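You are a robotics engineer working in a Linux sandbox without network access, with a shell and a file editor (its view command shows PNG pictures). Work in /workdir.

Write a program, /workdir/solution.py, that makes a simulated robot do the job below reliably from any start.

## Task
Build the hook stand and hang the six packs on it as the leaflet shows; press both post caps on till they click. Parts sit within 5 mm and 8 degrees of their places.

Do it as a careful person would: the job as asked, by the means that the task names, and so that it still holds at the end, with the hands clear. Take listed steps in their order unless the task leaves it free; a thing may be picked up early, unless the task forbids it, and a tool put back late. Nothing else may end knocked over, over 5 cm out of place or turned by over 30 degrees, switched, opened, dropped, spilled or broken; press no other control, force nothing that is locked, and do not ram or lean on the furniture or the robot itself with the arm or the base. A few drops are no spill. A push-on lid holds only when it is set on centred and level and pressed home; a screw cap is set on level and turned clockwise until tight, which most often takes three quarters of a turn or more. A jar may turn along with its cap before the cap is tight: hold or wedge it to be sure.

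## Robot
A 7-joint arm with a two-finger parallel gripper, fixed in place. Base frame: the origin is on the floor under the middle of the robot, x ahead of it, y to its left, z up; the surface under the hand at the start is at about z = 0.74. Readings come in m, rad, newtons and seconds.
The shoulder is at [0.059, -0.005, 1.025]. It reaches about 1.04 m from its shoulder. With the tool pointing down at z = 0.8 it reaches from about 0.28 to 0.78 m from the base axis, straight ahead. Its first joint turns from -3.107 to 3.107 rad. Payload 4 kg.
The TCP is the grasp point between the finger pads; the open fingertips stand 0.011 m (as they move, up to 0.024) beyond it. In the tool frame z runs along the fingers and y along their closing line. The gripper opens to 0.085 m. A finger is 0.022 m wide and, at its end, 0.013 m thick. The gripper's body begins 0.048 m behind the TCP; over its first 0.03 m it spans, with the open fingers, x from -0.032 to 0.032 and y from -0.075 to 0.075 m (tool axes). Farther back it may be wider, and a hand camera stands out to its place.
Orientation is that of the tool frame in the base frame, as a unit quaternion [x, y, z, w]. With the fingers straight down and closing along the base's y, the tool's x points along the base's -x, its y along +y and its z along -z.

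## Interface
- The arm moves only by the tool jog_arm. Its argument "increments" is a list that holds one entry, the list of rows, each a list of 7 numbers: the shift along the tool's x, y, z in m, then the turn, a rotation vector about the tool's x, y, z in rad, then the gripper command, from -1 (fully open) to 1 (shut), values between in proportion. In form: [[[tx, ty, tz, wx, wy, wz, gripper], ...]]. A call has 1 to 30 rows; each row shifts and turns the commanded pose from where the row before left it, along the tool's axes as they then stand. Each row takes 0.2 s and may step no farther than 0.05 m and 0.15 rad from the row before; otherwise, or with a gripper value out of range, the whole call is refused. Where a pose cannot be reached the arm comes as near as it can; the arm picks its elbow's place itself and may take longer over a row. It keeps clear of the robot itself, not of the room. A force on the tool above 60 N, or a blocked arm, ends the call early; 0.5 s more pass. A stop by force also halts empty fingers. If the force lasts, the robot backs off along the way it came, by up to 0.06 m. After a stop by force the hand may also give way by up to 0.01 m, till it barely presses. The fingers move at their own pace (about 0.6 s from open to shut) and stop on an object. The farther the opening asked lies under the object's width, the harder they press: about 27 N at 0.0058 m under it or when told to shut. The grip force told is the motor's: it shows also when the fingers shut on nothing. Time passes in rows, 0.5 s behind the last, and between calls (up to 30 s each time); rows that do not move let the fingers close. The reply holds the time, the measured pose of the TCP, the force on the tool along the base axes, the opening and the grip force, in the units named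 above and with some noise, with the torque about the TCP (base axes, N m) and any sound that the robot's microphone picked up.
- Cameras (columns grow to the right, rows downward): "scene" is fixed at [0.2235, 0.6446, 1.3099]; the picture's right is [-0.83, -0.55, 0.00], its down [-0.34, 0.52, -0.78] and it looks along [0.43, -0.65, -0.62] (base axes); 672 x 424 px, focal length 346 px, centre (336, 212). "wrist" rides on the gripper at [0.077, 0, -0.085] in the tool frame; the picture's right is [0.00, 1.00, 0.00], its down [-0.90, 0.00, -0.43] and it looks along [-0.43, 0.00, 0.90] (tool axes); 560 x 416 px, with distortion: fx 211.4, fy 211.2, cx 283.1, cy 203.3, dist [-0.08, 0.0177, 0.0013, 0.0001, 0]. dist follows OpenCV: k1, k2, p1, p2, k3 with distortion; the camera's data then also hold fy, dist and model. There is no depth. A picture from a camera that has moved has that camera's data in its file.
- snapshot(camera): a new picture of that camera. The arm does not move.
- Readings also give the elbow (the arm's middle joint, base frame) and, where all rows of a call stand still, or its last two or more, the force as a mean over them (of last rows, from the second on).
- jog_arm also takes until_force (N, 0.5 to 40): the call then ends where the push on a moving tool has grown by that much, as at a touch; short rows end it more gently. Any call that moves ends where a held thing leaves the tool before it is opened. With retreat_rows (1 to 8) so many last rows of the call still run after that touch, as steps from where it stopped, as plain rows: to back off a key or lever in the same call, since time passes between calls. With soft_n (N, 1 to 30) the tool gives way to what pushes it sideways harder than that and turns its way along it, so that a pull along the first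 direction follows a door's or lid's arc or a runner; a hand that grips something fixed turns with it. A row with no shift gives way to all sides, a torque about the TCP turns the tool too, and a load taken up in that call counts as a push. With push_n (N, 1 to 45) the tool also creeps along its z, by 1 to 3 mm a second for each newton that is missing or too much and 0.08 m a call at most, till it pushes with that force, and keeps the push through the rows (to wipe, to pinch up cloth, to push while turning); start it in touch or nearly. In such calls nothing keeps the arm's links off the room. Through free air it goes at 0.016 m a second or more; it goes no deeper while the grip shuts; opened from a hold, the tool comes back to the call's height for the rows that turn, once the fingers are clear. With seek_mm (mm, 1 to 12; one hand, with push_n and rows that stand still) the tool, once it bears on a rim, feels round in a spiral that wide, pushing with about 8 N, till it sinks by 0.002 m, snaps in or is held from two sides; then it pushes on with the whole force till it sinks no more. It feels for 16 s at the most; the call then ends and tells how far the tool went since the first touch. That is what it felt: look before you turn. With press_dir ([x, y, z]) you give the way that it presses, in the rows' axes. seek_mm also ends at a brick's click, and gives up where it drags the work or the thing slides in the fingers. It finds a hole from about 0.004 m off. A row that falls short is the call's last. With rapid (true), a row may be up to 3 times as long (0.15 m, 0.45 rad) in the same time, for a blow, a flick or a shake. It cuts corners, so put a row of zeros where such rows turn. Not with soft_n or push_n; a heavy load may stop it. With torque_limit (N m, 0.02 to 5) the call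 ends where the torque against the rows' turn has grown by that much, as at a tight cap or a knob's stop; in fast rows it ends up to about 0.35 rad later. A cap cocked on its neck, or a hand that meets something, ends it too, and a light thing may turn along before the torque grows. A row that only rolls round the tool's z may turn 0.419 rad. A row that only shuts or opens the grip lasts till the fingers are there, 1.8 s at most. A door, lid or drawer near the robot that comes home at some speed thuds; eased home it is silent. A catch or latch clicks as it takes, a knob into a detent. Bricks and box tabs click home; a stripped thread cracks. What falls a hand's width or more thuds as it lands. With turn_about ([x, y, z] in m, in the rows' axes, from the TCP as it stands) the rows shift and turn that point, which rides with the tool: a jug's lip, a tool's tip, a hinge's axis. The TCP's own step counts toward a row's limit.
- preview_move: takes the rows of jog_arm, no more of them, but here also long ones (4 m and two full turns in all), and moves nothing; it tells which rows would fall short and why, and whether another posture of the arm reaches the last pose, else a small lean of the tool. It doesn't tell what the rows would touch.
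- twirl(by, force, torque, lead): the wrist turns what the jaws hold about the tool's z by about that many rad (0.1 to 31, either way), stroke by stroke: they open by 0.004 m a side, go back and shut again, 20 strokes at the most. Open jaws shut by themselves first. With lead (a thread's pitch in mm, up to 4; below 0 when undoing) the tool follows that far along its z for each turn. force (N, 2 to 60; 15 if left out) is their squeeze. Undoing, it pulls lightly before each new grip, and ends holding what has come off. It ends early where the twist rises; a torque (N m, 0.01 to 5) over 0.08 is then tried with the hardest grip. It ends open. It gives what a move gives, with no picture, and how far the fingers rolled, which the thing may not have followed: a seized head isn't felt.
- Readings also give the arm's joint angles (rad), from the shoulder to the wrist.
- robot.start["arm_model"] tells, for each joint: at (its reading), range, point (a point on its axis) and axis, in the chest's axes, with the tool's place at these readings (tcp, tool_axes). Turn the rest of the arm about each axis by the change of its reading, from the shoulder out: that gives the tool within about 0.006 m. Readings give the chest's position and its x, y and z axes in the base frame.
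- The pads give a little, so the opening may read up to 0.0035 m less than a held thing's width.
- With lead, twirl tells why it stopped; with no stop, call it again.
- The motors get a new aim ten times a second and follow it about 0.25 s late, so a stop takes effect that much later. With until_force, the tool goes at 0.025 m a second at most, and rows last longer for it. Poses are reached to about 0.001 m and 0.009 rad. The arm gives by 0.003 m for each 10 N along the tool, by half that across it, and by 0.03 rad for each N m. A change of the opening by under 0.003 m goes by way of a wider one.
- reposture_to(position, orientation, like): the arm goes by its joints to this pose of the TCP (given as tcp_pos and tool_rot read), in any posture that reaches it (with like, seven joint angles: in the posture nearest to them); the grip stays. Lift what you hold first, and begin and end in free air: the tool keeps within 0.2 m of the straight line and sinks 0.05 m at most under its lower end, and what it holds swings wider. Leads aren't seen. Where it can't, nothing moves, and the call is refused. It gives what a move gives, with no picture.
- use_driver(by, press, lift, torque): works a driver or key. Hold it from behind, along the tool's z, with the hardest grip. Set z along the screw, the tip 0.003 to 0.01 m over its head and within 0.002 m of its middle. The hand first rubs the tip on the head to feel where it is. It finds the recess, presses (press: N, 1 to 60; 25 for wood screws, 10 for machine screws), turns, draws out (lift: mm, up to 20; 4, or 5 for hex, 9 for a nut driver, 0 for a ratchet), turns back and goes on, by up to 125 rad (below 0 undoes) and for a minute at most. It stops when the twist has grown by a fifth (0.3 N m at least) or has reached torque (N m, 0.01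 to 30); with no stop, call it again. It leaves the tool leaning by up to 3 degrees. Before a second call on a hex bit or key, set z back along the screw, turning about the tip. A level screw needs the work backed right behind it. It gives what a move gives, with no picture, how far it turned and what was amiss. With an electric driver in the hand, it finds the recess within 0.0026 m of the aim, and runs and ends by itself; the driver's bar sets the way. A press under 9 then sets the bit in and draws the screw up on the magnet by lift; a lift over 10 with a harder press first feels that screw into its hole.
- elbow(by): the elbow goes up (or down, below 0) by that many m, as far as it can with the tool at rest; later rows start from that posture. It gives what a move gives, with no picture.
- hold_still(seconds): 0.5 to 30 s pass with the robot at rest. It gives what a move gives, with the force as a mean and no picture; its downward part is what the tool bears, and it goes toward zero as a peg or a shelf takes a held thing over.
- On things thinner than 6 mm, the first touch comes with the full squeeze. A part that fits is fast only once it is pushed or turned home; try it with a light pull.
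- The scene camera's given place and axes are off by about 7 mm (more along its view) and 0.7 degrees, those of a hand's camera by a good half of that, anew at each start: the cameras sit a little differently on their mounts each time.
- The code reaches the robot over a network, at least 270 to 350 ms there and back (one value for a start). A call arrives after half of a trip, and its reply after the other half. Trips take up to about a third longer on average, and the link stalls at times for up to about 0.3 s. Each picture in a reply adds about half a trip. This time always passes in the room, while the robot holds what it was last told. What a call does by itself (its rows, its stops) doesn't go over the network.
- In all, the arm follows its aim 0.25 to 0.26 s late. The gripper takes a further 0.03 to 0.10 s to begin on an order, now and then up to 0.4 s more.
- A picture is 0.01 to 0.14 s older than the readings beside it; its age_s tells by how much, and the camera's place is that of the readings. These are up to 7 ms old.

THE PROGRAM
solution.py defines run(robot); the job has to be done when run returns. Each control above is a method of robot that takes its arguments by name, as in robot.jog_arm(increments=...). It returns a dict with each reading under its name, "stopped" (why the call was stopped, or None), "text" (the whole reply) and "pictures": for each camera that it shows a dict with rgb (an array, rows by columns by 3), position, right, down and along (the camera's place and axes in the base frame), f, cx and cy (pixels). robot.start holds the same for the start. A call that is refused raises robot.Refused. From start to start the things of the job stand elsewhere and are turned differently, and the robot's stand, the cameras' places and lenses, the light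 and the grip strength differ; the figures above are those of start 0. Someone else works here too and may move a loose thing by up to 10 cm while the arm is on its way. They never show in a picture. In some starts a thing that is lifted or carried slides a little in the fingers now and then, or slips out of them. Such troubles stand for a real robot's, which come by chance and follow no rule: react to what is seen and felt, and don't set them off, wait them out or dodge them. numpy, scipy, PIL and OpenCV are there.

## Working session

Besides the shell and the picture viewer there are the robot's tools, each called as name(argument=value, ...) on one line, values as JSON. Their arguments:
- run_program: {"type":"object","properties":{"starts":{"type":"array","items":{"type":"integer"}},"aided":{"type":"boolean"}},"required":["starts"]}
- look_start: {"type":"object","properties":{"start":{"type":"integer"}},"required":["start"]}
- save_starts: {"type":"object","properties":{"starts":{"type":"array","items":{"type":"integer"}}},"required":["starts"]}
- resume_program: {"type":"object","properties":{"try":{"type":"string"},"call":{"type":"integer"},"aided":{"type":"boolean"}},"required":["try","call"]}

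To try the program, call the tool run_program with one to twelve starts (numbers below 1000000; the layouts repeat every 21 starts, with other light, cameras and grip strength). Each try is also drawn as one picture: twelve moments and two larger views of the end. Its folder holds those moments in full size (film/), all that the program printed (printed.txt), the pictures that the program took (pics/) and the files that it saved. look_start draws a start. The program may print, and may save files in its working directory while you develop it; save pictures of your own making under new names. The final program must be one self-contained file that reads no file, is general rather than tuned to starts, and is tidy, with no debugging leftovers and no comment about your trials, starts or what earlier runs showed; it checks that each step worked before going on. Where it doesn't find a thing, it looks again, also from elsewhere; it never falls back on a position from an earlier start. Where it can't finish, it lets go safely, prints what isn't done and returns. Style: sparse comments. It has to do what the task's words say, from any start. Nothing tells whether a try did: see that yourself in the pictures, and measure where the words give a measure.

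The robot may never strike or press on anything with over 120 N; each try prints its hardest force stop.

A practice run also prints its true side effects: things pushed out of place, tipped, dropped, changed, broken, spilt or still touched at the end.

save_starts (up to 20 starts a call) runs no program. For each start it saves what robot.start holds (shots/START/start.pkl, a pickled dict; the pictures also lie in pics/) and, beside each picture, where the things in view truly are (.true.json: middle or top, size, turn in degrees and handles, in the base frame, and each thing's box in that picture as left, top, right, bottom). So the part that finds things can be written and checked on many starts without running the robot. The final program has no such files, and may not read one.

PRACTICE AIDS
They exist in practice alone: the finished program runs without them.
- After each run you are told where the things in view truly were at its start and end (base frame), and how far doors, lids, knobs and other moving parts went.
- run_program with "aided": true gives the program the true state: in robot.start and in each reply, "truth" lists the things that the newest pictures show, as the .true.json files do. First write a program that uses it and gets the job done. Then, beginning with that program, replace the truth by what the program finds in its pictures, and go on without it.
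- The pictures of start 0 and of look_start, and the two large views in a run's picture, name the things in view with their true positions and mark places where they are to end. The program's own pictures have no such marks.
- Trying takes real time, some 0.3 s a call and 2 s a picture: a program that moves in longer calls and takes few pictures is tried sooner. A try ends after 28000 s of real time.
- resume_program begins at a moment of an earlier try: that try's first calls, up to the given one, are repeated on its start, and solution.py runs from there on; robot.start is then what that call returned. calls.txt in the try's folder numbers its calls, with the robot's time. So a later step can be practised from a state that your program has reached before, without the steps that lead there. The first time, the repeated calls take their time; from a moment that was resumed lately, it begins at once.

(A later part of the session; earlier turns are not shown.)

```bash
cd /workdir && cat src/c_vision.py src/c_x_find.py
```

```text
# ---------------------------------------------------------------- pictures

def soft(x, edge, width):
    return np.clip((x - edge) / width + 0.5, 0, 1)


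# For each colour: a plain contrast that falls at its border, and how surely a pixel has it.
CONTRAST = {
    'blue': lambda r, g, b: b - r,
    'green': lambda r, g, b: g - (r + r + b) / 3,
    'orange': lambda r, g, b: r - g,
    'red': lambda r, g, b: r - g,
    'yellow': lambda r, g, b: (g - b) * 0.8,
    'dark': lambda r, g, b: -(r + g) / 2,
    'wood': lambda r, g, b: (r - b) - 0.25 * r,
}
MATCH = {
    'blue': lambda r, g, b: soft((b - r) / (b + 15), 0.27, 0.2) * soft((b - g) / (b + 15), 0.15, 0.15),
    'green': lambda r, g, b: soft((g - np.maximum(r, b)) / (g + 15), 0.15, 0.16),
    'orange': lambda r, g, b: soft((r - g) / (r + 15), 0.3, 0.12) * soft((g - b) / (r + 15), 0.12, 0.08)
    * soft((r - g) / (np.abs(r - b) + 4), 0.5, 0.08),
    'blue print': lambda r, g, b: soft((b - r) / (b + 15), 0.12, 0.12),
    'green print': lambda r, g, b: soft((g - r) / (g + 15), 0.04, 0.08) * soft((g - b) / (g + 15), 0.05, 0.06),
    'orange print': lambda r, g, b: soft((r - g) / (r + 15), 0.16, 0.1) * soft((r - g) / (np.abs(r - b) + 4), 0.5, 0.08),
    'red': lambda r, g, b: soft((r - g) / (r + 15), 0.42, 0.2) * (1 - soft((g - b) / (r + 15), 0.14, 0.08)),
    'yellow': lambda r, g, b: soft((g - b) / (g + 15), 0.5, 0.12) * soft(g / (r + 1), 0.75, 0.08) * soft(r / (g + 1), 0.8, 0.1),
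    'dark': lambda r, g, b: (1 - soft(r, 85, 40)) * (1 - soft(np.abs(r - b) + np.abs(r - g), 24, 16)),
    'wood': lambda r, g, b: soft((r - b) / (r + 10), 0.3, 0.12) * (1 - soft(np.abs((r - g) / (r + 10) - 0.21), 0.15, 0.06)),
    'paper': lambda r, g, b: soft(b / (r + 1), 0.89, 0.05) * soft(g, 95, 40),
}
VIVID = ('blue', 'green', 'orange', 'red', 'yellow')
HANDS = {}


def hand_shape(opening):
    key = int(round(opening))
    if key not in HANDS:
        HANDS[key] = Shape(hand_solids(key), step=0, patch=0)
    return HANDS[key]


class Lens:
    """What is learnt about a camera at this start: how it really sits, and its colour gains."""

    def __init__(self, mount=None):
        self.mount, self.fix, self.gain, self.hidden = mount, np.eye(4), np.ones(3, np.float32), {}


class Picture:
    def __init__(self, data, lens, opening=85.0):
        self.raw, self.lens, self.opening = np.ascontiguousarray(data['rgb'], np.uint8), lens, opening
        self.given = pose(data['position'], axes_from(data['along'], np.array(data['right'])))
        self.focal = np.array([data['f'], data.get('fy', data['f'])])
        self.middle = np.array([data['cx'], data['cy']])
        self.dist = np.array(data.get('dist', np.zeros(5)), float)
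        self.cache = {}

    @property
    def T(self):
        return self.given @ self.lens.fix

    @property
    def tool(self):
        return self.given @ inv(self.lens.mount)

    def layer(self, kind, colour=None):
        if (kind, colour) not in self.cache:
            rgb = self.raw * self.lens.gain
            if kind == 'match':
                rgb = cv2.GaussianBlur(rgb, (0, 0), 0.6)
            table = MATCH if kind == 'match' else CONTRAST
            self.cache[kind, colour] = table[colour](*np.moveaxis(rgb, 2, 0)).astype(np.float32) if colour else rgb
        return self.cache[kind, colour]

    def chrome(self):
        """Bare metal mirrors the ceiling, so it shows as narrow streaks that are bluer than the bench."""
        r, g, b = np.moveaxis(cv2.GaussianBlur(self.raw * self.lens.gain, (0, 0), 0.7), 2, 0)
        blue = (b + 8) / (0.6 * r + 0.4 * g + 8)
        width = int(np.clip(self.focal[0] * 0.011 / (self.T[2, 3] - TABLE), 4, 20)) * 2 + 1
        around, dim = (cv2.morphologyEx(v, cv2.MORPH_OPEN, np.ones((width, width), np.uint8)) for v in (blue, g))
        on_bench = soft(blue - around, 0.03 + 0.3 * np.maximum(0.86 - around, 0), 0.04) * soft(blue, 0.72, 0.1)
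        return np.maximum(on_bench * soft(g, 95, 30), soft(g / (dim + 10), 1.45, 0.3) * soft(blue, 0.92, 0.06) * soft(g, 85, 30))

    def evidence(self, colour):
        """From 1 where a pixel has the colour to -1 where it has not; 0 where something may stand in front."""
        if colour not in self.cache:
            match = self.chrome() if colour == 'chrome' else self.layer('match', colour)
            own = colour.split()[0]
            if own != colour:
                width = int(np.clip(self.focal[0] * 0.012 / (self.T[2, 3] - TABLE - 0.03), 3, 30)) * 2 + 1
                match = cv2.morphologyEx(match, cv2.MORPH_CLOSE, np.ones((width, width), np.uint8))
                match = np.maximum(match, 0.4 * self.layer('match', 'paper'))
            front = np.maximum.reduce([self.layer('match', c) for c in VIVID + ('dark',) * (own in ('wood', 'paper')) if c != own])
            front = cv2.dilate(front, np.ones((3, 3))) * (1 - match * (colour in VIVID))
            self.cache[colour] = (2 * match - 1) * self.clear * (1 - front)
        return self.cache[colour]

    def pixels(self, points):
        T = self.T
        return self.project(*np.moveaxis((points - T[:3, 3]) @ T[:3, :3], -1, 0))

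    def project(self, x, y, z):
        scale = 1 / np.maximum(z, 1e-3)
        x, y = x * scale, y * scale
        rr = np.minimum(x * x + y * y, 9)
        k1, k2, p1, p2, k3, fx, fy, cx, cy = np.r_[self.dist, self.focal, self.middle].tolist()
        gain = 1 + rr * (k1 + rr * (k2 + rr * k3)) + 2 * (p1 * y + p2 * x)
        uv = np.stack([(x * gain + p2 * rr) * fx + cx, (y * gain + p1 * rr) * fy + cy], -1)
        uv[rr >= 9] = -1e4
        return uv

    def rays(self, uv):
        flat = cv2.undistortPointsIter((np.reshape(uv, (-1, 1, 2)) - self.middle) / self.focal, np.eye(3), self.dist,
                                       None, None, (3, 20, 1e-8))[:, 0]
        return unit(np.c_[flat, np.ones(len(flat))])

    @staticmethod
    def sample(image, uv, outside=0.0):
        flat = uv.reshape(-1, 2).astype(np.float32)
        grid = np.resize(flat, (-(-len(flat) // 1024), 1024, 2))
        out = cv2.remap(image, grid, None, cv2.INTER_LINEAR, borderValue=(outside,) * 3)
        return out.reshape((-1,) + image.shape[2:])[:len(flat)].reshape(uv.shape[:-1] + image.shape[2:])

    @property
    def clear(self):
        """1 where the hand does not hide the room."""
        key = round(self.opening / 2) * 2
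        if key not in self.lens.hidden:
            h, w = self.raw.shape[:2]
            free = np.ones((h // 4, w // 4), np.float32)
            if self.lens.mount is not None:
                uv = np.mgrid[:h // 4, :w // 4][::-1].reshape(2, -1).T * 4 + 1.5
                eye = self.lens.mount @ self.lens.fix
                fingers = Shape(hand_shape(key).solids[:12], step=0, patch=0)
                free[:] = ~fingers.blocks(eye[:3, 3], apply(eye, self.rays(uv)), 2.5 * MM).reshape(free.shape)
            self.lens.hidden[key] = cv2.resize(free, (w, h))
        return self.lens.hidden[key]

    def in_frame(self, uv, border=3):
        h, w = self.raw.shape[:2]
        return (uv[..., 0] > border) & (uv[..., 0] < w - 1 - border) & (uv[..., 1] > border) & (uv[..., 1] < h - 1 - border)

    def hides(self, points, others=()):
        eye, hidden = self.T[:3, 3], np.zeros(len(points), bool)
        if self.lens.mount is not None:
            back = inv(self.tool)
            fingers = hand_shape(self.opening)
            hidden = fingers.blocks(apply(back, eye + 0.01 * self.T[:3, 2]), apply(back, points), 1 * MM, 0)
        for shape, T in others:
            back = inv(T)
            hidden |= shape.blocks(apply(back, eye), apply(back, points), 1 * MM, 3 * MM)
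        return hidden


# ---------------------------------------------------------------- fitting shapes to pictures

def edge_matches(shape, colour, T, pic, span, others=()):
    """Pairs the shape's visible edge points with the picture's edges within span pixels.

    Gives the points, how their offset across the edge changes as they move, the offset and the edge's strength.
    """
    colour = colour if colour in CONTRAST else None
    eye = apply(inv(T), pic.T[:3, 3])
    sight = shape.edge - eye
    front_a, front_b = (shape.side_a * sight).sum(1) < 0, (shape.side_b * sight).sum(1) < 0
    rim = (front_a != front_b) & ~shape.mark
    crease = front_a & front_b & shape.sharp & ~shape.mark & (colour is None)
    keep = np.nonzero(rim | crease | shape.mark & ((shape.side_a * unit(sight)).sum(1) < -0.2))[0]
    keep = keep[pic.in_frame(pic.pixels(apply(T, shape.edge[keep])))]
    across = np.cross(unit(sight[keep]), shape.along[keep])
    wide = np.linalg.norm(across, axis=1) > 0.25
    keep, across = keep[wide], unit(across[wide])
    out = np.where(shape.mark[keep, None], shape.side_b[keep], shape.side_a[keep] + shape.side_b[keep])
    across *= np.sign((across * out).sum(1))[:, None]
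    local = shape.edge[keep]
    seen = ~shape.blocks(eye, local, -0.1 * MM) & ~pic.hides(apply(T, local), others)
    if colour:
        seen &= shape.mark[keep] | ~shape.blocks(eye, local + across * 1.5 * MM, short=-1)
    points, keep, across = apply(T, local[seen]), keep[seen], across[seen] @ T[:3, :3].T
    if not len(points):
        return points, points, np.zeros(0), np.zeros(0)
    uv = pic.pixels(points)
    slope = np.stack([pic.pixels(points + d * 1e-5) - uv for d in np.eye(3)], -1) / 1e-5
    tangent = unit(np.einsum('nij,nj->ni', slope, shape.along[keep] @ T[:3, :3].T))
    normal = tangent[:, ::-1] * [1, -1]
    normal *= np.sign(np.einsum('ni,nij,nj->n', normal, slope, across))[:, None]
    steps = np.arange(-np.ceil(span) - 2, np.ceil(span) + 2.1, 0.5)
    spots = uv[:, None, None] + steps[:, None, None] * normal[:, None, None] + np.array([-1, 0, 1])[:, None] * tangent[:, None, None]
    profile = pic.sample(pic.layer('contrast', colour), spots).mean(2)
    rise = ndimage.gaussian_filter1d(profile, 1.2, axis=1, order=1, mode='nearest') * 2
    response = -rise if colour else np.sqrt((rise ** 2).mean(2))
    before, here, after = response[:, :-2], response[:, 1:-1], response[:, 2:]
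    peak = (here >= before) & (here > after) & (np.abs(steps[1:-1]) <= span) & pic.in_frame(spots[:, 1:-1, 1], 2)
    merit = np.where(peak, np.maximum(here, 0), 0) ** (1.0 if colour else 0.5) * np.exp(-(steps[1:-1] / span) ** 2)
    i, k = np.arange(len(uv)), merit.argmax(1)
    a, b, c = before[i, k], here[i, k], after[i, k]
    offset = steps[1:-1][k] + 0.25 * np.clip((a - c) / np.minimum(a - 2 * b + c, -1e-6), -1, 1)
    return points, np.einsum('ni,nij->nj', normal, slope), offset, np.where(merit[i, k] > 0, b, 0)


def firmness(strength):
    return np.clip((strength - 1.5) / 5, 0, 1)


def motion_rows(points, slope, T):
    g, p = slope @ T[:3, :3], apply(inv(T), points)
    return np.c_[g, np.cross(p, g)]


def robust_step(J, offset, weight, span, stiffness, pull):
    x, scale = np.zeros(J.shape[1]), span
    for _ in range(5):
        w = weight / (1 + ((offset - J @ x) / scale) ** 2) ** 2
        H = (J * w[:, None]).T @ J + stiffness
        x = np.linalg.solve(H, (J * w[:, None]).T @ offset + pull)
        scale = max(scale * 0.7, 0.7)
    return x, H


def fit(looks, T, pics, spans=(6, 4, 3, 2, 2), loose=(20, 20, 20, 20, 20, 20), frame=None, others=(), flat=False):
    """Refines the pose T by the edges in the pictures; gives it and the share of its edges that were found.

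    loose says in mm and degrees, along the axes of frame, how far the pose may well be off. With flat,
    the part stays upright.
    """
    start = T
    frame = T if frame is None else frame
    rel = inv(T) @ frame
    weights = 1 / (np.array(loose) * np.repeat([MM, DEG], 3)) ** 2 * 6
    for span in spans:
        found = [edge_matches(shape, colour, T, pic, span, others) for shape, colour in looks for pic in pics]
        points, slope, offset, strength = (np.concatenate(f) for f in zip(*found))
        if len(points) < 8:
            return start, 0.0
        J, F = motion_rows(points, slope, T @ rel), T @ rel
        stiffness, pull = np.diag(weights), weights * twist(inv(F) @ frame)
        if flat:
            up, lean = np.outer(F[2, :3], F[2, :3]), np.cross(T[:3, 2], Z) @ F[:3, :3]
            stiffness[3:, 3:] += 1e7 * (np.eye(3) - up)
            pull[3:] += 1e7 * lean
        x, _ = robust_step(J, offset, firmness(strength), span * 0.6, stiffness, pull)
        T = F @ untwist(x) @ inv(rel)
    return T, float(np.mean(firmness(strength) * np.exp(-(offset - J @ x) ** 2)))


def calibrate(lens, things, pics):
    """Finds how the hand camera sits, from things that lie flat on the table, seen from many sides."""
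    poses = [T for _, T in things]
    for span in (8, 6, 4, 3, 2, 2, 2):
        blocks, offsets, weights = [], [], []
        for k, (looks, _) in enumerate(things):
            for (shape, colour), pic in itertools.product(looks, pics):
                points, slope, offset, strength = edge_matches(shape, colour, poses[k], pic, span)
                J = np.zeros((len(points), 6 + 6 * len(things)))
                J[:, :6] = -motion_rows(points, slope, pic.T)
                J[:, 6 + 6 * k:12 + 6 * k] = motion_rows(points, slope, poses[k])
                blocks.append(J), offsets.append(offset), weights.append(firmness(strength))
        stiff = 6 / np.r_[[3 * MM] * 3, [0.4 * DEG] * 3, [1, 1, 0.5 * MM, 0.1 * DEG, 0.1 * DEG, 1] * len(things)] ** 2
        error = np.concatenate([twist(inv(lens.fix))] + [
            twist(inv(T) @ pose([*T[:2, 3], TABLE]) @ rot(Z, heading(T[:3, 0]))) for T in poses])
        x, _ = robust_step(np.concatenate(blocks), np.concatenate(offsets), np.concatenate(weights), span * 0.6,
                           np.diag(stiff), stiff * error)
        lens.fix = lens.fix @ untwist(x[:6])
        poses = [T @ untwist(d) for T, d in zip(poses, x[6:].reshape(-1, 6))]
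    lens.hidden.clear()
    return poses



def table_colours(pics, points):
    found = []
    for pic in pics:
        uv = pic.pixels(points)
        seen = pic.in_frame(uv) & (pic.sample(pic.clear, uv) > 0.99)
        found.append(pic.sample(cv2.blur(pic.raw.astype(np.float32), (3, 3)), uv)[seen])
    return np.concatenate(found)


def balance(lens, pics, centre):
    """Sets the camera's colour gains so that the bench round centre comes out in its usual beige."""
    grid = np.mgrid[-0.3:0.3:0.008, -0.3:0.3:0.008].reshape(2, -1).T
    rgb = table_colours(pics, np.c_[grid + centre[:2], np.full(len(grid), TABLE)])
    rgb = rgb[(rgb.max(1) < 250) & (rgb.min(1) > 55)]
    hue = np.log(rgb[:, [0, 2]] / rgb[:, [1]])
    counts, reds, blues = np.histogram2d(*hue.T, 50, ((-0.15, 0.35), (-0.35, 0.15)))
    counts = ndimage.gaussian_filter(counts, 1.5) * np.exp(-((blues[:-1] + 0.17) / 0.17) ** 2)
    i, j = np.unravel_index(counts.argmax(), counts.shape)
    bench = np.linalg.norm(hue - [reds[i] + 0.005, blues[j] + 0.005], axis=1) < 0.035
    lens.gain = (np.array([190, 180, 160]) / np.median(rgb[bench], 0)).astype(np.float32)
    for pic in pics:
        pic.cache.clear()


# ---------------------------------------------------------------- finding things

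def tilted(axis, *degrees):
    return [rot(axis, d * DEG) for d in degrees]


class Kind:
    """A sort of thing: its body, its outlines and coloured areas, and the ways in which it may rest."""

    def __init__(self, name, body, edges, areas=None, rests=(np.eye(4),), twins=(), turns=24, flat=False, spots=None):
        self.name, self.body, self.edges, self.rests, self.flat = name, body, edges, rests, flat
        self.twins = [np.eye(4), *twins]
        self.areas = []
        for shape, colour in areas or edges:
            shown = np.nonzero(shape.tint > 0)[0]
            some = shown[::len(shown) // 130 + 1]
            self.areas.append((shape.skin[some], shape.skin_area[some] * shape.tint[some, None] * len(shown) / len(some), colour))
        self.resting = self._resting(rests, turns)
        self.spots = self.areas[0][0][::len(self.areas[0][0]) // 20 + 1] if spots is None else np.array(spots) * MM

    def overlaps(self, A, B):
        return np.mean(self.body.depth(apply(inv(B) @ A, shape_cloud(self.body).points.reshape(-1, 3))).min(1) < 2 * MM) > 0.25

    def _resting(self, rests, turns):
        poses, ways = [], []
        for (way, rest), lift in itertools.product(enumerate(rests), (0,) if self.flat else (0, 8 * MM)):
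            alike = sum(abs((rest @ twin @ inv(rest))[2, 2] - 1) < 1e-6 for twin in self.twins)
            for k in range(-(-turns // alike)):
                T = rot(Z, k * 2 * np.pi / turns) @ rest @ pose(-self.body.centre)
                T[2, 3] += lift - apply(T, self.body.corners)[:, 2].min()
                poses.append(T), ways.append(way)
        return np.array(poses), np.array(ways)


HALF_TURN = [rot(Z, np.pi)]
ROUND = tilted(Z, *range(15, 360, 15))
KINDS = {kind.name: kind for kind in [
    Kind('base', BASE, [(BASE, 'dark'), (STRIP, 'yellow')], [(STRIP, 'yellow'), (PLATE_FACE, 'dark')], turns=48, flat=True),
    Kind('tray', TRAY, [(TRAY_FACE, 'wood')], twins=HALF_TURN, flat=True),
    Kind('board', BOARD, [(BOARD_FACE, 'wood')], twins=HALF_TURN, flat=True),
    Kind('leaflet', LEAFLET, [(PANEL, 'dark')], [(PANEL, 'dark'), (MARGIN, 'paper')], flat=True),
    Kind('post', POST, [(POST, 'chrome')], rests=tilted(X, 0, 90), twins=ROUND, turns=48,
         spots=[(0, 0, z) for z in range(5, 190, 12)]),
    Kind('bar', BAR, [(BAR, 'dark')], rests=tilted(X, 0, 90, 180), twins=HALF_TURN, turns=72,
         spots=[(x, 0, z) for x in np.linspace(-128, 128, 11) for z in (8, 20)]),
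    Kind('cap', CAP, [(CAP, 'red')], rests=tilted(X, 0, 90), twins=ROUND, turns=8),
    Kind('hook', HOOK, [(HOOK, 'chrome')], rests=[rot(X, 0.06)] + tilted(Y, 90, -90), turns=48,
         spots=[ROD[0] + s * (ROD[1] - ROD[0]) for s in np.linspace(0.1, 1, 11)] + [(ROD[1] + ROD[2]) / 2]
         + [(x, 0, z) for x in (-5, 5) for z in (22, 36)]),
    Kind('sign', SIGN, [(SIGN_FACE, 'yellow')], None, tilted(X, 0, 90), HALF_TURN, 36),
    *[Kind(colour, PACK, [(PACK, colour)], [(PACK, colour), (PRINT, colour + ' print')],
           tilted(X, 0, 25, 50, 85) + tilted(Y, 90), HALF_TURN, 16)
      for colour in ('blue', 'orange', 'green')]]}
RANDOM = np.random.default_rng(0)


class Judge:
    """Marks poses of a kind by how well its colours fill its outline in the pictures; about 1 at best."""

    def __init__(self, kind, pics, others):
        self.kind, self.pics, self.others = kind, pics, others
        self.images = {}

    def image(self, pic, colour):
        if (pic, colour) not in self.images:
            self.images[pic, colour] = pic.evidence(colour) * blank_out(pic, self.others)
        return self.images[pic, colour]

    def cover(self, poses, pics):
        score, whole, centre = np.zeros(len(poses)), 0.0, self.kind.body.centre
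        for (points, areas, colour), pic in itertools.product(self.kind.areas, pics):
            rel = inv(pic.T) @ poses
            eye = inv(rel)[:, :3, 3] - centre
            shown = np.maximum(eye @ areas.T - (areas * (points - centre)).sum(1), 0) / (eye ** 2).sum(1, keepdims=True)
            uv = pic.project(*np.swapaxes(rel[:, :3].astype(np.float32) @ np.c_[points, np.ones(len(points))].T.astype(np.float32), 0, 1))
            score += (shown * pic.sample(self.image(pic, colour), uv)).sum(1)
            whole += shown[0] @ (0.05 + pic.sample(np.abs(self.image(pic, colour)), uv[0]))
        return score / whole

    def polish(self, T, pics, spread=1.0):
        """Jiggles the pose T towards the best cover."""
        body, loose = self.kind.body, not self.kind.flat
        shift, spin = max(6 * MM, 0.09 * body.radius), np.clip(0.012 / body.radius, 0.08, 0.22)
        sigma = np.array([shift, shift, 5 * MM * loose, spin * loose, spin * loose, spin]) * spread
        T = T @ pose(body.centre)
        for _ in range(7):
            x = RANDOM.normal(size=(80, 6)) * sigma
            x[0] = 0
            poses = pose(T[:3, 3] + x[:, :3], turn(x[:, 3:]) @ T[:3, :3]) @ pose(-body.centre)
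            sunk = np.maximum(TABLE - 1 * MM - (poses[:, 2, :3] @ body.corners.T).min(1) - poses[:, 2, 3], 0)
            poses[:, 2, 3] += sunk
            x[:, 2] += sunk
            best = x[np.argsort(-self.cover(poses, pics))[:8]]
            step = best.mean(0)
            T = pose(T[:3, 3] + step[:3], turn(step[3:]) @ T[:3, :3])
            sigma = (0.35 * sigma + 0.5 * np.sqrt(best.var(0) + 0.5 * step ** 2)) * (sigma > 0)
        return T @ pose(-body.centre)

    def trim(self, T, pics):
        """The pose that the edges give near T, and a mark for it from 0 to 1."""
        loose = (10, 10, 0.5, 10, 10, 10) if self.kind.flat else (6, 6, 6, 10, 10, 10)
        T, share = fit(self.kind.edges, T, pics, (4, 3, 2, 2), loose, others=self.others, flat=self.kind.flat)
        return T, share * soft(self.cover(T[None], pics)[0], 0.2, 1.1)

    def near(self, point, yaw=np.eye(4), ways=3):
        """The best pose of a thing that rests about point in whatever way, and its mark."""
        pics = facing(self.pics, point * [1, 1, 0] + Z * (TABLE + 0.02), 5)
        if not pics:
            return pose(point), 0.0
        poses, rests = self.kind.resting
        shifts = np.r_[[0 * X], rot(Z, np.arange(6) * np.pi / 3)[:, :3, 0], 2 * rot(Z, np.arange(6) * np.pi / 3 + 0.5)[:, :3, 0]]
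        shifts = shifts[:max(1, 2000 // len(poses))] * 0.16 * self.kind.body.radius
        poses = pose((shifts + [*point[:2], TABLE])[:, None]) @ yaw @ poses
        poses, rests = poses.reshape(-1, 4, 4), np.tile(rests, len(shifts))
        cover = self.cover(poses, pics)
        if cover.max() < -0.25:
            return poses[0], 0.0
        order = np.argsort(-cover)
        firsts = order[np.sort(np.unique(rests[order], return_index=True)[1])[:ways]]
        poses = np.array([self.polish(T, pics) for T in poses[firsts[cover[firsts] >= cover.max() - 0.25]]])
        cover = self.cover(poses, pics)
        return max((self.trim(T, pics) for T in poses[cover >= cover.max() - 0.12]), key=lambda found: found[1])

    def spots(self, area, count):
        """Places in the area where the kind's colour shows, the likeliest first."""
        kind = self.kind
        images = [self.image(pic, kind.areas[0][2]) for pic in self.pics]
        levels, rim = {}, int(kind.body.radius / area.cell) + 2
        best = np.full(area.size, -np.inf, np.float32)
        for T in kind.resting[0]:
            total = np.zeros(area.size, np.float32)
            for x, y, z in apply(T, kind.spots):
                h, i, j = np.abs(HEIGHTS - z).argmin(), rim + round(x / area.cell), rim + round(y / area.cell)
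                if h not in levels:
                    levels[h] = np.pad(cv2.GaussianBlur(area.level(HEIGHTS[h], self.pics, images), (0, 0), 0.7), rim,
                                       constant_values=-0.5)
                total += levels[h][i:i + area.size[0], j:j + area.size[1]]
            np.maximum(best, total / len(kind.spots), out=best)
        best = cv2.GaussianBlur(best, (0, 0), 0.06 * kind.body.radius / area.cell) if kind.areas[0][2] != 'chrome' else best
        reach = int(np.clip(kind.body.radius * 0.4, 0.01, 0.03) / area.cell)
        peaks = np.argwhere((best == ndimage.maximum_filter(best, 2 * reach + 1)) & (best > -0.65))
        return [area.point(i, j) for i, j in peaks[np.argsort(-best[tuple(peaks.T)])[:count]]]

    def search(self, area, tries):
        """Things of the kind in the area as (pose, mark), the surest first."""
        found = [self.near(point, pose(R=area.F[:3, :3])) for point in self.spots(area, tries)]
        kept = []
        for T, mark in sorted(found, key=lambda f: -f[1]):
            if area.holds(apply(T, self.kind.body.centre)) and not any(self.kind.overlaps(T, other) for other, _ in kept):
                kept.append((T, mark))
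        return kept


def blank_out(pic, things):
    """0 where the things (shape, pose) show in the picture, 1 elsewhere."""
    mask = np.ones(pic.raw.shape[:2], np.float32)
    for shape, T in things:
        for solid in shape.solids:
            uv = pic.pixels(apply(T, solid.outline))
            uv = uv[np.abs(uv).max(1) < 2000]
            if len(uv) > 2:
                outline = cv2.convexHull(uv.round().astype(np.int32))
                cv2.fillConvexPoly(mask, outline, 0)
                cv2.polylines(mask, [outline], True, 0, 2)
    return mask


class Area:
    """A rectangle of the bench, x by y in the frame F, as a grid of cells."""

    def __init__(self, F, x, y, cell=3 * MM):
        self.F, self.cell, (self.corner, self.far) = F, cell, np.array([x, y]).T
        self.size = tuple(int(np.ceil((b - a) / cell / 8)) * 8 for a, b in (x, y))

    def holds(self, point):
        p = apply(inv(self.F), point)[:2]
        return bool(((p > self.corner) & (p < self.far)).all())

    def point(self, i, j, height=0.0):
        x, y, z = np.broadcast_arrays(self.corner[0] + i * self.cell, self.corner[1] + j * self.cell, height)
        p = np.stack([x, y, z], -1)
        return p @ self.F[:3, :3].T + [*self.F[:2, 3], TABLE]

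    def level(self, height, pics, images):
        """The mean of what the images show at that height over each cell; near pictures count more."""
        total, weight = 0.0, 0.5
        coarse = self.point(*np.mgrid[-4.5:self.size[0] + 4:8, -4.5:self.size[1] + 4:8], height)
        for pic, image in zip(pics, images):
            near = 1 / np.linalg.norm(coarse - pic.T[:3, 3], axis=2, keepdims=True)
            maps = cv2.resize(np.dstack([pic.pixels(coarse), near]).astype(np.float32), None, fx=8, fy=8)[8:-8, 8:-8]
            uv = np.ascontiguousarray(maps[..., :2])
            total = total + maps[..., 2] * cv2.remap(image, uv, None, cv2.INTER_LINEAR)
            weight = weight + maps[..., 2] * cv2.remap(pic.clear, uv, None, cv2.INTER_LINEAR)
        return total / weight


HEIGHTS = np.array([4, 9, 14, 20, 27, 36, 47, 60, 75, 92, 120, 160, 210]) * MM


def facing(pics, point, count):
    """The nearest few pictures that show the point."""
    around = point + 0.03 * np.array([0 * X, X, -X, Y, -Y, Z, 2 * Z])
    worth = [pic.sample(pic.clear, pic.pixels(around)).mean() ** 2 / np.linalg.norm(pic.T[:3, 3] - point) for pic in pics]
    return [pics[k] for k in np.argsort(worth)[::-1][:count] if worth[k] > 0.3]
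```

```bash
cd /workdir && cat src/d_kin.py src/e_world.py src/f_arm.py src/g_grips.py
```

```text
# ---------------------------------------------------------------- kinematics

def euler(R, way):
    """Turns about z, y and z that make up R; way is the sign of the middle one."""
    return np.c_[heading(R[:, :, 2] * np.reshape(way, (-1, 1))), way * np.arccos(np.clip(R[:, 2, 2], -1, 1)),
                 np.arctan2(R[:, 2, 1] * way, -R[:, 2, 0] * way)]


class Kinematics:
    def __init__(self, start):
        m = start['arm_model']
        chest = pose(start['chest position'], np.array(start['chest axes']).T)
        self.lo, self.hi = np.array(m['range']).T
        self.lo, self.hi = self.lo + 0.06, self.hi - 0.06
        tool = chest @ pose(m['tcp'], Rotation.from_matrix(np.array(m['tool_axes']).T).as_matrix())
        self._set(apply(chest, m['point']), unit(np.array(m['axis']) @ chest[:3, :3].T), tool)
        tool, points, axes = self.forward(-np.array([m['at']]))
        self._set(points[0], axes[0], tool[0])
        height = self.points[:, 2]
        self.upper, self.fore, self.hand = height[3] - height[1], height[5] - height[3], tool[0, 2, 3] - height[5]
        self.shoulder = np.r_[self.points[0, :2], height[1]]

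    def _set(self, points, axes, tool):
        self.points, self.axes, self.tool = points, axes, tool
        self.skew = np.array([np.cross(np.eye(3), a) for a in axes])

    def forward(self, q):
        R, t = np.tile(np.eye(3), (len(q), 1, 1)), np.zeros((len(q), 3))
        points, axes = [], []
        for K, p, a, angle in zip(self.skew, self.points, self.axes, q.T[:, :, None, None]):
            points.append(R @ p + t)
            axes.append(R @ a)
            R = R @ (np.eye(3) + np.sin(angle) * K + (1 - np.cos(angle)) * (K @ K))
            t = points[-1] - R @ p
        return pose(t, R) @ self.tool, np.stack(points, 1), np.stack(axes, 1)

    def guesses(self, T):
        """Angles of an arm without offsets, for several swings of the elbow and both ways of the wrist."""
        w = T[:, :3, 3] - self.hand * T[:, :3, 2] - self.shoulder
        far = np.linalg.norm(w, axis=1)
        bend = np.arccos(np.clip((far ** 2 - self.upper ** 2 - self.fore ** 2) / (2 * self.upper * self.fore), -0.9, 0.99))
        lift = np.arccos(w[:, 2] / far) - np.arctan2(self.fore * np.sin(bend), self.upper + self.fore * np.cos(bend))
        found = []
        for swing in (0, 0.25, -0.25, 0.5, -0.5, 0.9, -0.9):
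            upper = turn(unit(w) * swing) @ (rot(Z, heading(w)) @ rot(Y, lift))[:, :3, :3]
            wrist = np.swapaxes(upper @ rot(Y, bend)[:, :3, :3], 1, 2) @ T[:, :3, :3] @ self.tool[:3, :3].T
            shoulder = euler(upper, np.where(np.cos(heading(upper[:, :, 2]) - heading(w)) < -0.5, -1, 1))
            found += [np.c_[shoulder, bend, euler(wrist, way)] for way in (1, -1)]
        return np.stack(found, 1) * np.sign(self.axes[:, 1] + self.axes[:, 2]), far < self.upper + self.fore

    def postures(self, T, near, tries=3):
        """The best few sets of angles for each pose, with their costs; inf where a pose is not reached."""
        q, within = self.guesses(T)
        beyond = np.maximum(np.maximum(self.lo - q, q - self.hi), 0).sum(-1)
        q = np.clip(q, self.lo, self.hi)
        order = np.argsort(self.cost(q, near) + 20 * beyond, axis=1)[:, :tries]
        q = np.take_along_axis(q, order[:, :, None], 1)
        use = within[:, None] & (np.take_along_axis(beyond, order, 1) < 0.2)
        cost = np.full(use.shape, np.inf)
        if use.any():
            q[use], reached = self.solve(T[np.nonzero(use)[0]], q[use], 5, relax=False)
            cost[use] = np.where(reached, self.cost(q[use], near), np.inf)
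        return q, cost

    def cost(self, q, near):
        return self.strain(q) + 0.15 * np.abs(q - near).max(-1)

    def solve(self, T, q, rounds=16, relax=True):
        """Angles near q for the poses T, and whether each pose is reached."""
        mid, half = (self.hi + self.lo) / 2, (self.hi - self.lo) / 2
        for k in range(rounds + 1):
            now, points, axes = self.forward(q)
            spin = Rotation.from_matrix(T[:, :3, :3] @ np.swapaxes(now[:, :3, :3], 1, 2)).as_rotvec()
            error = np.c_[T[:, :3, 3] - now[:, :3, 3], 0.3 * spin]
            if k == rounds:
                return q, np.linalg.norm(error, axis=1) < 1 * MM
            J = np.concatenate([np.cross(axes, now[:, None, :3, 3] - points), 0.3 * axes], 2)
            u = (q - mid) / half
            free = J * (1.02 - np.abs(u) ** 8)[:, :, None]
            back = free @ np.linalg.inv(np.swapaxes(J, 1, 2) @ free + 1e-4 * np.eye(6))
            ease = (-0.25 * u ** 9 - 0.05 * q * (np.arange(7) == 2)) * (relax and k < rounds - 5)
            step = ease + (back @ (error - (ease[:, None] @ J)[:, 0])[:, :, None])[:, :, 0]
            q = np.clip(q + step / np.maximum(1, np.abs(step).max(1, keepdims=True) / 0.35), self.lo, self.hi)

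    def strain(self, q):
        """A cost that grows near the joints' ends, the stretched elbow and the straight wrist."""
        room = np.minimum(q - self.lo, self.hi - q)
        return (np.exp(-room / 0.15).sum(-1) + 1.5 * np.exp(-(q[..., 5] / 0.3) ** 2) + 0.3 * np.abs(q[..., 2])
                + 0.6 * (q[..., 5] < 0))


# ---------------------------------------------------------------- keeping clear

class Cloud:
    """Points over a moving body, in small bunches so that far ones are ruled out at once."""

    def __init__(self, points, size=32):
        bunches = [points]
        while len(bunches[0]) > size:
            order = [b[np.argsort(b[:, np.ptp(b, axis=0).argmax()])] for b in bunches]
            bunches = [half for b in order for half in np.array_split(b, 2)]
        self.points = np.array([b[np.arange(len(bunches[0])) % len(b)] for b in bunches])
        self.centres = self.points.mean(1)
        self.radii = np.linalg.norm(self.points - self.centres[:, None], axis=2).max(1)


CLOUDS = {}


def hand_cloud(opening):
    key = int(round(opening))
    if key not in CLOUDS:
        solids = hand_shape(key).solids
        pads, rest = Shape([solids[0], solids[5]], step=3.5, patch=4.5), Shape(solids[1:5] + solids[6:], step=0, patch=7)
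        CLOUDS[key] = Cloud(np.r_[pads.edge, pads.skin, rest.skin, rest.corners])
    return CLOUDS[key]


def shape_cloud(shape):
    if shape not in CLOUDS:
        dense = Shape(shape.solids, step=0, patch=5)
        CLOUDS[shape] = Cloud(np.r_[dense.skin, dense.corners])
    return CLOUDS[shape]


def gap(cloud, poses, things, enough=20 * MM):
    """How far the cloud stays from the things (shape, pose) at each of its poses, up to enough."""
    least = np.full(len(poses), enough)
    centres = apply(poses, cloud.centres)
    for shape, T in things:
        near = np.linalg.norm(centres - apply(T, shape.centre), axis=2) - cloud.radii - shape.radius < enough
        i, k = np.nonzero(near)
        if len(i):
            back = inv(T)
            close = shape.depth(apply(back, centres[i, k])).min(1) - cloud.radii[k] < least[i]
            i, k = i[close], k[close]
            for s in range(0, len(i), 400):
                local = apply(back @ poses[i[s:s + 400]], cloud.points[k[s:s + 400]])
                np.minimum.at(least, i[s:s + 400], shape.depth(local.reshape(-1, 3)).reshape(len(local), -1).min(1))
    return least


def arm_gap(joints, things):
    """How far the arm's links stay from the things; joints holds points on its axes."""
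    s = np.linspace(0, 1, 7)[:, None]
    points = np.concatenate([joints[:, None, a] * (1 - s) + joints[:, None, b] * s for a, b in ((2, 3), (3, 5), (5, 6))], 1)
    least = np.full(len(points), np.inf)
    for shape, T in things:
        if (np.linalg.norm(points - apply(T, shape.centre), axis=2) < shape.radius + 0.08).any():
            depth = shape.depth(apply(inv(T), points.reshape(-1, 3))).reshape(len(points), -1)
            least = np.minimum(least, depth.min(1) - 0.05)
    return least


# ---------------------------------------------------------------- the arm

class Trouble(Exception):
    """A step did not go as planned."""


class Dropped(Trouble):
    """What the fingers held has left them."""


COLUMN = [(bulk(solid), np.eye(4)) for solid in
          (upright(60, 0, (740, 1080), 55), box((-130, 140), 130, (680, 745)), upright(-55, 165, (740, 1700), 60))]
CLUTTER = [(bulk(box(3000, 3000, (-500, 112))), pose(Z * TABLE))]
WAYS = np.array([Z] + [turn(Z * k * 2 * np.pi / n) @ turn(Y * slant) @ Z
                       for slant, n in ((0.26, 4), (0.52, 8), (0.8, 8)) for k in range(n)])


class Arm:
    def __init__(self, robot, obstacles):
        self.robot, self.obstacles = robot, obstacles
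        self.kin = Kinematics(robot.start)
        self.lens = Lens(MOUNT)
        self.command, self.load, self.width, self.bias = -1.0, None, 0.0, np.zeros(3)
        self.note(robot.start)

    def note(self, reply):
        self.reply, self.stopped = reply, reply['stopped']
        self.T = pose(reply['tcp_pos'] + self.bias, Rotation.from_quat(reply['tool_rot']).as_matrix())
        self.q = np.array(reply['joint angles'])
        self.opening = reply['opening'] / MM
        self.force = np.array(reply['contact_force'])
        if self.load and self.opening < max(self.width - 5, 0.8):
            self.load = None
            raise Dropped('the part left the fingers')
        return reply

    def jog(self, rows, **options):
        rows = [[float(v) for v in row] + [self.command] for row in rows]
        return self.note(self.robot.jog_arm(increments=[rows], **options))

    def follow(self, poses, **options):
        """Runs through the poses, one a row; says whether it got to the end."""
        rows = [twist(inv(a) @ b) for a, b in zip([self.T, *poses], poses)]
        for k in range(0, len(rows), 30):
            self.jog(rows[k:k + 30], **options)
            if self.stopped:
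                return False
        return True

    def line(self, *goals, step=0.025, **options):
        poses = [self.T]
        for goal in goals:
            far, angle = apart(poses[-1], goal)
            poses += list(between(poses[-1], goal, int(max(far / step, angle / 0.1)) + 1))
        return self.follow(poses[1:], **options)

    def settle(self, goal, points=((0, 0, 0),), within=0.5 * MM):
        """Trims the pose till the given points of the tool are where the goal puts them."""
        for _ in range(3):
            if np.linalg.norm(apply(self.T, points) - apply(goal, points), axis=1).max() < within:
                break
            self.jog([twist(inv(self.T) @ between(self.T, goal, 1)[0]), np.zeros(6)])

    def fingers(self, opening):
        self.command = float(np.clip(1 - opening / 42.5, -1, 1))
        self.jog(np.zeros((1, 6)))

    def look(self):
        self.note(self.robot.hold_still(seconds=0.5))
        pic = Picture(self.robot.snapshot(camera='wrist')['pictures']['wrist'], self.lens, self.opening)
        self.bias = self.bias + pic.tool[:3, 3] - self.T[:3, 3]
        self.T[:3, 3] = pic.tool[:3, 3]
        return pic

    def body_gap(self, T, things, enough, opening=None):
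        least = gap(hand_cloud(self.opening if opening is None else opening), T, things, enough)
        if self.load:
            least = np.minimum(least, gap(shape_cloud(self.load[0]), T @ self.load[1], things, enough))
        return least

    def room(self, q, enough=20 * MM):
        """The least gap between the room and the arm, the hand and its load, for each set of angles."""
        things = self.obstacles()
        T, joints, _ = self.kin.forward(q)
        return np.minimum(arm_gap(joints, things), self.body_gap(T, things + COLUMN, enough))

    def sweep(self, a, b):
        return a + np.linspace(0, 1, int(np.abs(b - a) @ [45, 45, 25, 35, 15, 20, 8]) + 3)[:, None] * (b - a)

    def free(self, a, b, margin):
        """Whether the straight join keeps its distance from all that is known and, but for its ends, stays high."""
        q = self.sweep(a, b)
        T = self.kin.forward(q)[0]
        ends = [(k, np.linalg.norm(T[:, :3, 3] - T[k, :3, 3], axis=1), np.linalg.norm(T[:, :2, 3] - T[k, :2, 3], axis=1))
                for k in (0, -1)]
        over = self.body_gap(T, CLUTTER, 1 * MM)
        if (over < np.minimum.reduce([0 * over] + [over[k] - 10 * MM + 1.0 * aside for k, _, aside in ends])).any():
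            return False
        least = self.room(q, margin)
        need = np.minimum.reduce([np.full(len(q), margin)] + [least[k] - 1 * MM + 0.25 * far for k, far, _ in ends])
        return bool((least >= need - 1e-9).all())

    def route(self, goal):
        """A chain of postures to goal whose straight joins are free, or None."""
        nodes = [self.q, goal]
        for q in (self.q, goal):
            T = self.kin.forward(q[None])[0][0]
            inward = -unit(T[:3, 3] * [1, 1, 0]) * max(np.hypot(*T[:2, 3]) - 0.42, 0)
            lifts = np.array([shifted(T, Z * up + inward * share) for up, share in
                              ((0.05, 0), (0.12, 0), (0.08, 0.3), (0.16, 0.5), (0.22, 0.9))])
            near, reached = self.kin.solve(lifts, np.tile(q, (len(lifts), 1)), 10, relax=False)
            nodes += list(near[reached & (np.abs(near - q).max(1) < 1.3)])
            nodes.append(np.array([heading(T[:3, 3]), 0.1, 0, 1.55, 0, 1.15, q[6]]))
        fit_for_use = self.room(np.array(nodes)) > 12 * MM
        nodes = np.array([q for k, q in enumerate(nodes) if k < 2 or fit_for_use[k]])
        length = np.abs(nodes[:, None] - nodes) @ [1, 1, 0.5, 1, 0.3, 0.4, 0.1] + 0.7
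        for margin in (25 * MM, 10 * MM):
            cost, checked = length.copy(), set()
            while True:
                far, before = csgraph.dijkstra(cost, indices=1, return_predecessors=True)
                if not np.isfinite(far[0]):
                    break
                chain = [0]
                while chain[-1] != 1:
                    chain.append(before[chain[-1]])
                for a, b in zip(chain, chain[1:]):
                    if (a, b) not in checked and not self.free(nodes[a], nodes[b], margin):
                        cost[a, b] = cost[b, a] = np.inf
                        break
                    checked.add((a, b))
                else:
                    return nodes[chain[1:]]
        return None

    def swing(self, goal, depth=0):
        """Goes by the joints, in as many stretches as the controller needs to take it straight."""
        T = self.kin.forward(self.sweep(self.q, goal))[0]
        p, middle = T[:, :3, 3], (self.q + goal) / 2
        chord = unit(p[-1] - p[0])
        off = np.linalg.norm(p - p[0] - np.outer(np.clip((p - p[0]) @ chord, 0, np.linalg.norm(p[-1] - p[0])), chord), axis=1)
        if depth > 2 or off.max() < 0.15 and p[:, 2].min() > p[[0, -1], 2].min() - 0.035:
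            try:
                self.note(self.robot.reposture_to(position=(p[-1] - self.bias).tolist(), like=goal.tolist(),
                                                  orientation=Rotation.from_matrix(T[-1, :3, :3]).as_quat().tolist()))
            except self.robot.Refused:
                if depth > 1:
                    raise Trouble('the arm found no way') from None
            else:
                if self.stopped:
                    raise Trouble('the arm was stopped on its way')
                return
        self.swing(middle, depth + 1)
        self.swing(goal, depth + 1)

    def travel(self, goal):
        chain = self.route(goal)
        if chain is None:
            raise Trouble('no free way for the arm')
        for q in chain:
            self.swing(q)

    def choose(self, poses, costs, margin=15 * MM):
        """The cheapest of the poses that is reached with room to spare, and its angles."""
        q, cost = self.kin.postures(poses, self.q)
        cost = cost + np.asarray(costs)[:, None]
        order = [k for k in np.argsort(cost, axis=None) if np.isfinite(cost.flat[k])]
        for s in range(0, len(order), 12):
            some = q.reshape(-1, 7)[order[s:s + 12]]
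            good = np.nonzero(self.room(some, margin) >= margin)[0]
            if len(good):
                return order[s + good[0]] // q.shape[1], some[good[0]]
        return None, None

    def view(self, target, distance, wish=Z, roll=None, besides=(), hiders=()):
        """Takes a picture of target from about that far and from the way wished, unlike the pictures besides."""
        inward = heading(-target)
        poses, costs = [], []
        for way in WAYS @ turn(Z * inward).T:
            cost = 2.5 * np.arccos(min(way @ unit(wish), 1))
            cost += sum(4 * np.exp(-(np.linalg.norm(way - unit(pic.T[:3, 3] - target)) / 0.5) ** 2) for pic in besides)
            around = target + 0.012 * np.array([X, -X, Y, -Y, Z])
            cost += sum(3 * shape.blocks(apply(inv(T), target + way * distance), apply(inv(T), around)).mean() for shape, T in hiders)
            for spin, scale in itertools.product(np.arange(-3, 5) * np.pi / 4, (1, 1.25, 1.6)):
                yaw = (inward if roll is None else roll) + spin
                poses.append(pose(target + way * distance * scale, axes_from(-way, np.array([-np.sin(yaw), np.cos(yaw), 0]))))
                costs.append(cost + (0.2 if roll is None else 1.0) * abs(spin) + 3 * (scale - 1))
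        poses = np.array(poses) @ rot(X, -0.1) @ inv(MOUNT)
        costs = np.array(costs) + 60 * np.maximum(-self.body_gap(poses, CLUTTER, 1 * MM), 0)
        for _ in range(4):
            k, q = self.choose(poses, costs, 22 * MM)
            if k is None:
                break
            chain = self.route(q)
            if chain is not None:
                for q in chain:
                    self.swing(q)
                return self.look()
            costs[np.linalg.norm(poses[:, :3, 3] - poses[k, :3, 3], axis=1) < 0.06] += 10
        raise Trouble('no place to look from')


# ---------------------------------------------------------------- grips

class Grips:
    """The ways to hold a shape, as tool poses in its frame.

    A family gives the points to hold, the closing line, the width there, the turns in degrees about that line,
    how far the fingertips go past the point, and a cost.
    """

    def __init__(self, shape, *families):
        rows = []
        for points, closing, width, angles, depths, cost in families:
            down = Y if closing[2] else -Z
            for (k, point), angle, (j, depth), side in itertools.product(enumerate(points), angles, enumerate(depths), (1, -1)):
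                z, y = turn(closing * angle * DEG) @ down, closing * side
                T = pose((point + z * (depth - finger_tip(width))) * MM, np.c_[np.cross(y, z), y, z])
                way_in = np.array([T @ at(z=-back) for back in (0, 15, 35)])
                if gap(hand_cloud(width + 8), way_in, [(shape, np.eye(4))]).min() > 2 * MM and (
                        gap(hand_cloud(width + 1), T[None], [(shape, np.eye(4))])[0] > 0.2 * MM):
                    rows.append((T, width, cost + 0.25 * (k + j) + 0.6 * abs(angle) * DEG))
        self.T, self.width, self.cost = map(np.array, zip(*rows))


def both_ways(*angles):
    return sorted({s * a for a in angles for s in (1, -1)})


PACK_GRIPS = Grips(PACK, ([(0, 0, 54), (0, 0, 44), (0, 0, 33)], X, 50, (0, 10, 20, 30, 40, 50, 60, 75, 90, 110, 130, 150, 180), (16, 8), 0),
                   ([(0, 0, 52), (0, 0, 38)], Y, 20, (0, 20, 40, 60, 90, 120), (14,), 0.8))
GRIPS = {
    'post': Grips(POST, ([(0, 0, 138), (0, 0, 115)], X, 16, (0, 15, 30, 45, 60, 75, 90), (12, 6), 0)),
    'bar': Grips(BAR, ([(0, 0, 14), (40, 0, 14)], Y, 6, both_ways(0, 15, 30, 45), (9, 4), 0),
                 ([(0, 0, 12)], Z, 24, (0, 20, 160, 180), (7,), 3)),
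    'cap': Grips(CAP, ([(0, 0, 11)], X, 22, (0, 15, 30, 45, 55, 90, 125, 135), (7, 4, 1), 0)),
    'hook': Grips(HOOK, ([(0, 0, 35)], Y, 6, both_ways(0, 15, 30, 45, 55, 90), (7.5, 5, 3, 0), 0),
                  ([(0, 0, 30)], X, 19, both_ways(0, 15, 30, 45), (10, 2, -2), 1.2)),
    'sign': Grips(SIGN, ([(0, 0, 80), (30, 0, 80)], Y, 4, both_ways(0, 15, 30, 45), (12,), 0),
                  ([(21.5, 0, 72)], Z, 50, (0, 180), (5,), 3)),
    'blue': PACK_GRIPS, 'orange': PACK_GRIPS, 'green': PACK_GRIPS}
BACK = 60


def hold_costs(arm, paths, grips, widths, things):
    """For each path of a part and each grip, the cost of holding it along the path and the angles at its end.

    The open hand must also get away backwards from the end. The cost is inf where this cannot be done.
    """
    tools = (paths[:, None] @ grips[None, :, None]).reshape(-1, paths.shape[1], 4, 4)
    width, end = np.tile(widths, len(paths)), tools[:, -1]
    least = np.where((end[:, 2, 2] < 0.05) & (np.linalg.norm(end[:, :3, 3] - arm.kin.hand * end[:, :3, 2] - arm.kin.shoulder, axis=1)
                                               < arm.kin.upper + arm.kin.fore), 12 * MM, -1)
    checks = [(end, 8, 0), (end, 0, 0), (end @ at(z=-20), 8, 0), (end @ at(z=-40), 10, 2 * MM), (end @ at(z=-BACK), 12, 5 * MM)]
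    for poses, wider, spare in checks + [(tools[:, k], 0, 0) for k in range(paths.shape[1] - 1)]:
        for w in np.unique(width[least > 1.5 * MM]):
            some = np.nonzero((least > 1.5 * MM) & (width == w))[0]
            least[some] = np.minimum(least[some], gap(hand_cloud(w + wider), poses[some], things + COLUMN, 12 * MM + spare) - spare)
    cost, angles = np.full(len(end), np.inf), np.zeros((len(end), 7))
    some = np.nonzero(least > 1.5 * MM)[0]
    if len(some):
        q, strain = arm.kin.postures(end[some], arm.q, 2)
        i, k = np.nonzero(np.isfinite(strain))
        if len(i):
            for poses in (end @ at(z=-BACK), tools[:, 0]):
                near, reached = arm.kin.solve(poses[some[i]], q[i, k], 5, relax=False)
                strain[i, k] += np.where(reached & (np.abs(near - q[i, k]).max(1) < 0.8), 0.5 * arm.kin.strain(near), np.inf)
            strain[i, k] += np.where(arm_gap(arm.kin.forward(q[i, k])[1], things) > 5 * MM, 0, np.inf)
        lean = np.arccos(np.clip(-end[some, 2, 2], -1, 1))
        cost[some] = 0.6 * strain.min(1) + 0.8 * lean ** 2 + 2 * np.exp(-(least[some] - 1.5 * MM) / (2 * MM))
        angles[some] = q[np.arange(len(some)), strain.argmin(1)]
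    return cost.reshape(len(paths), -1), angles.reshape(len(paths), -1, 7)
```

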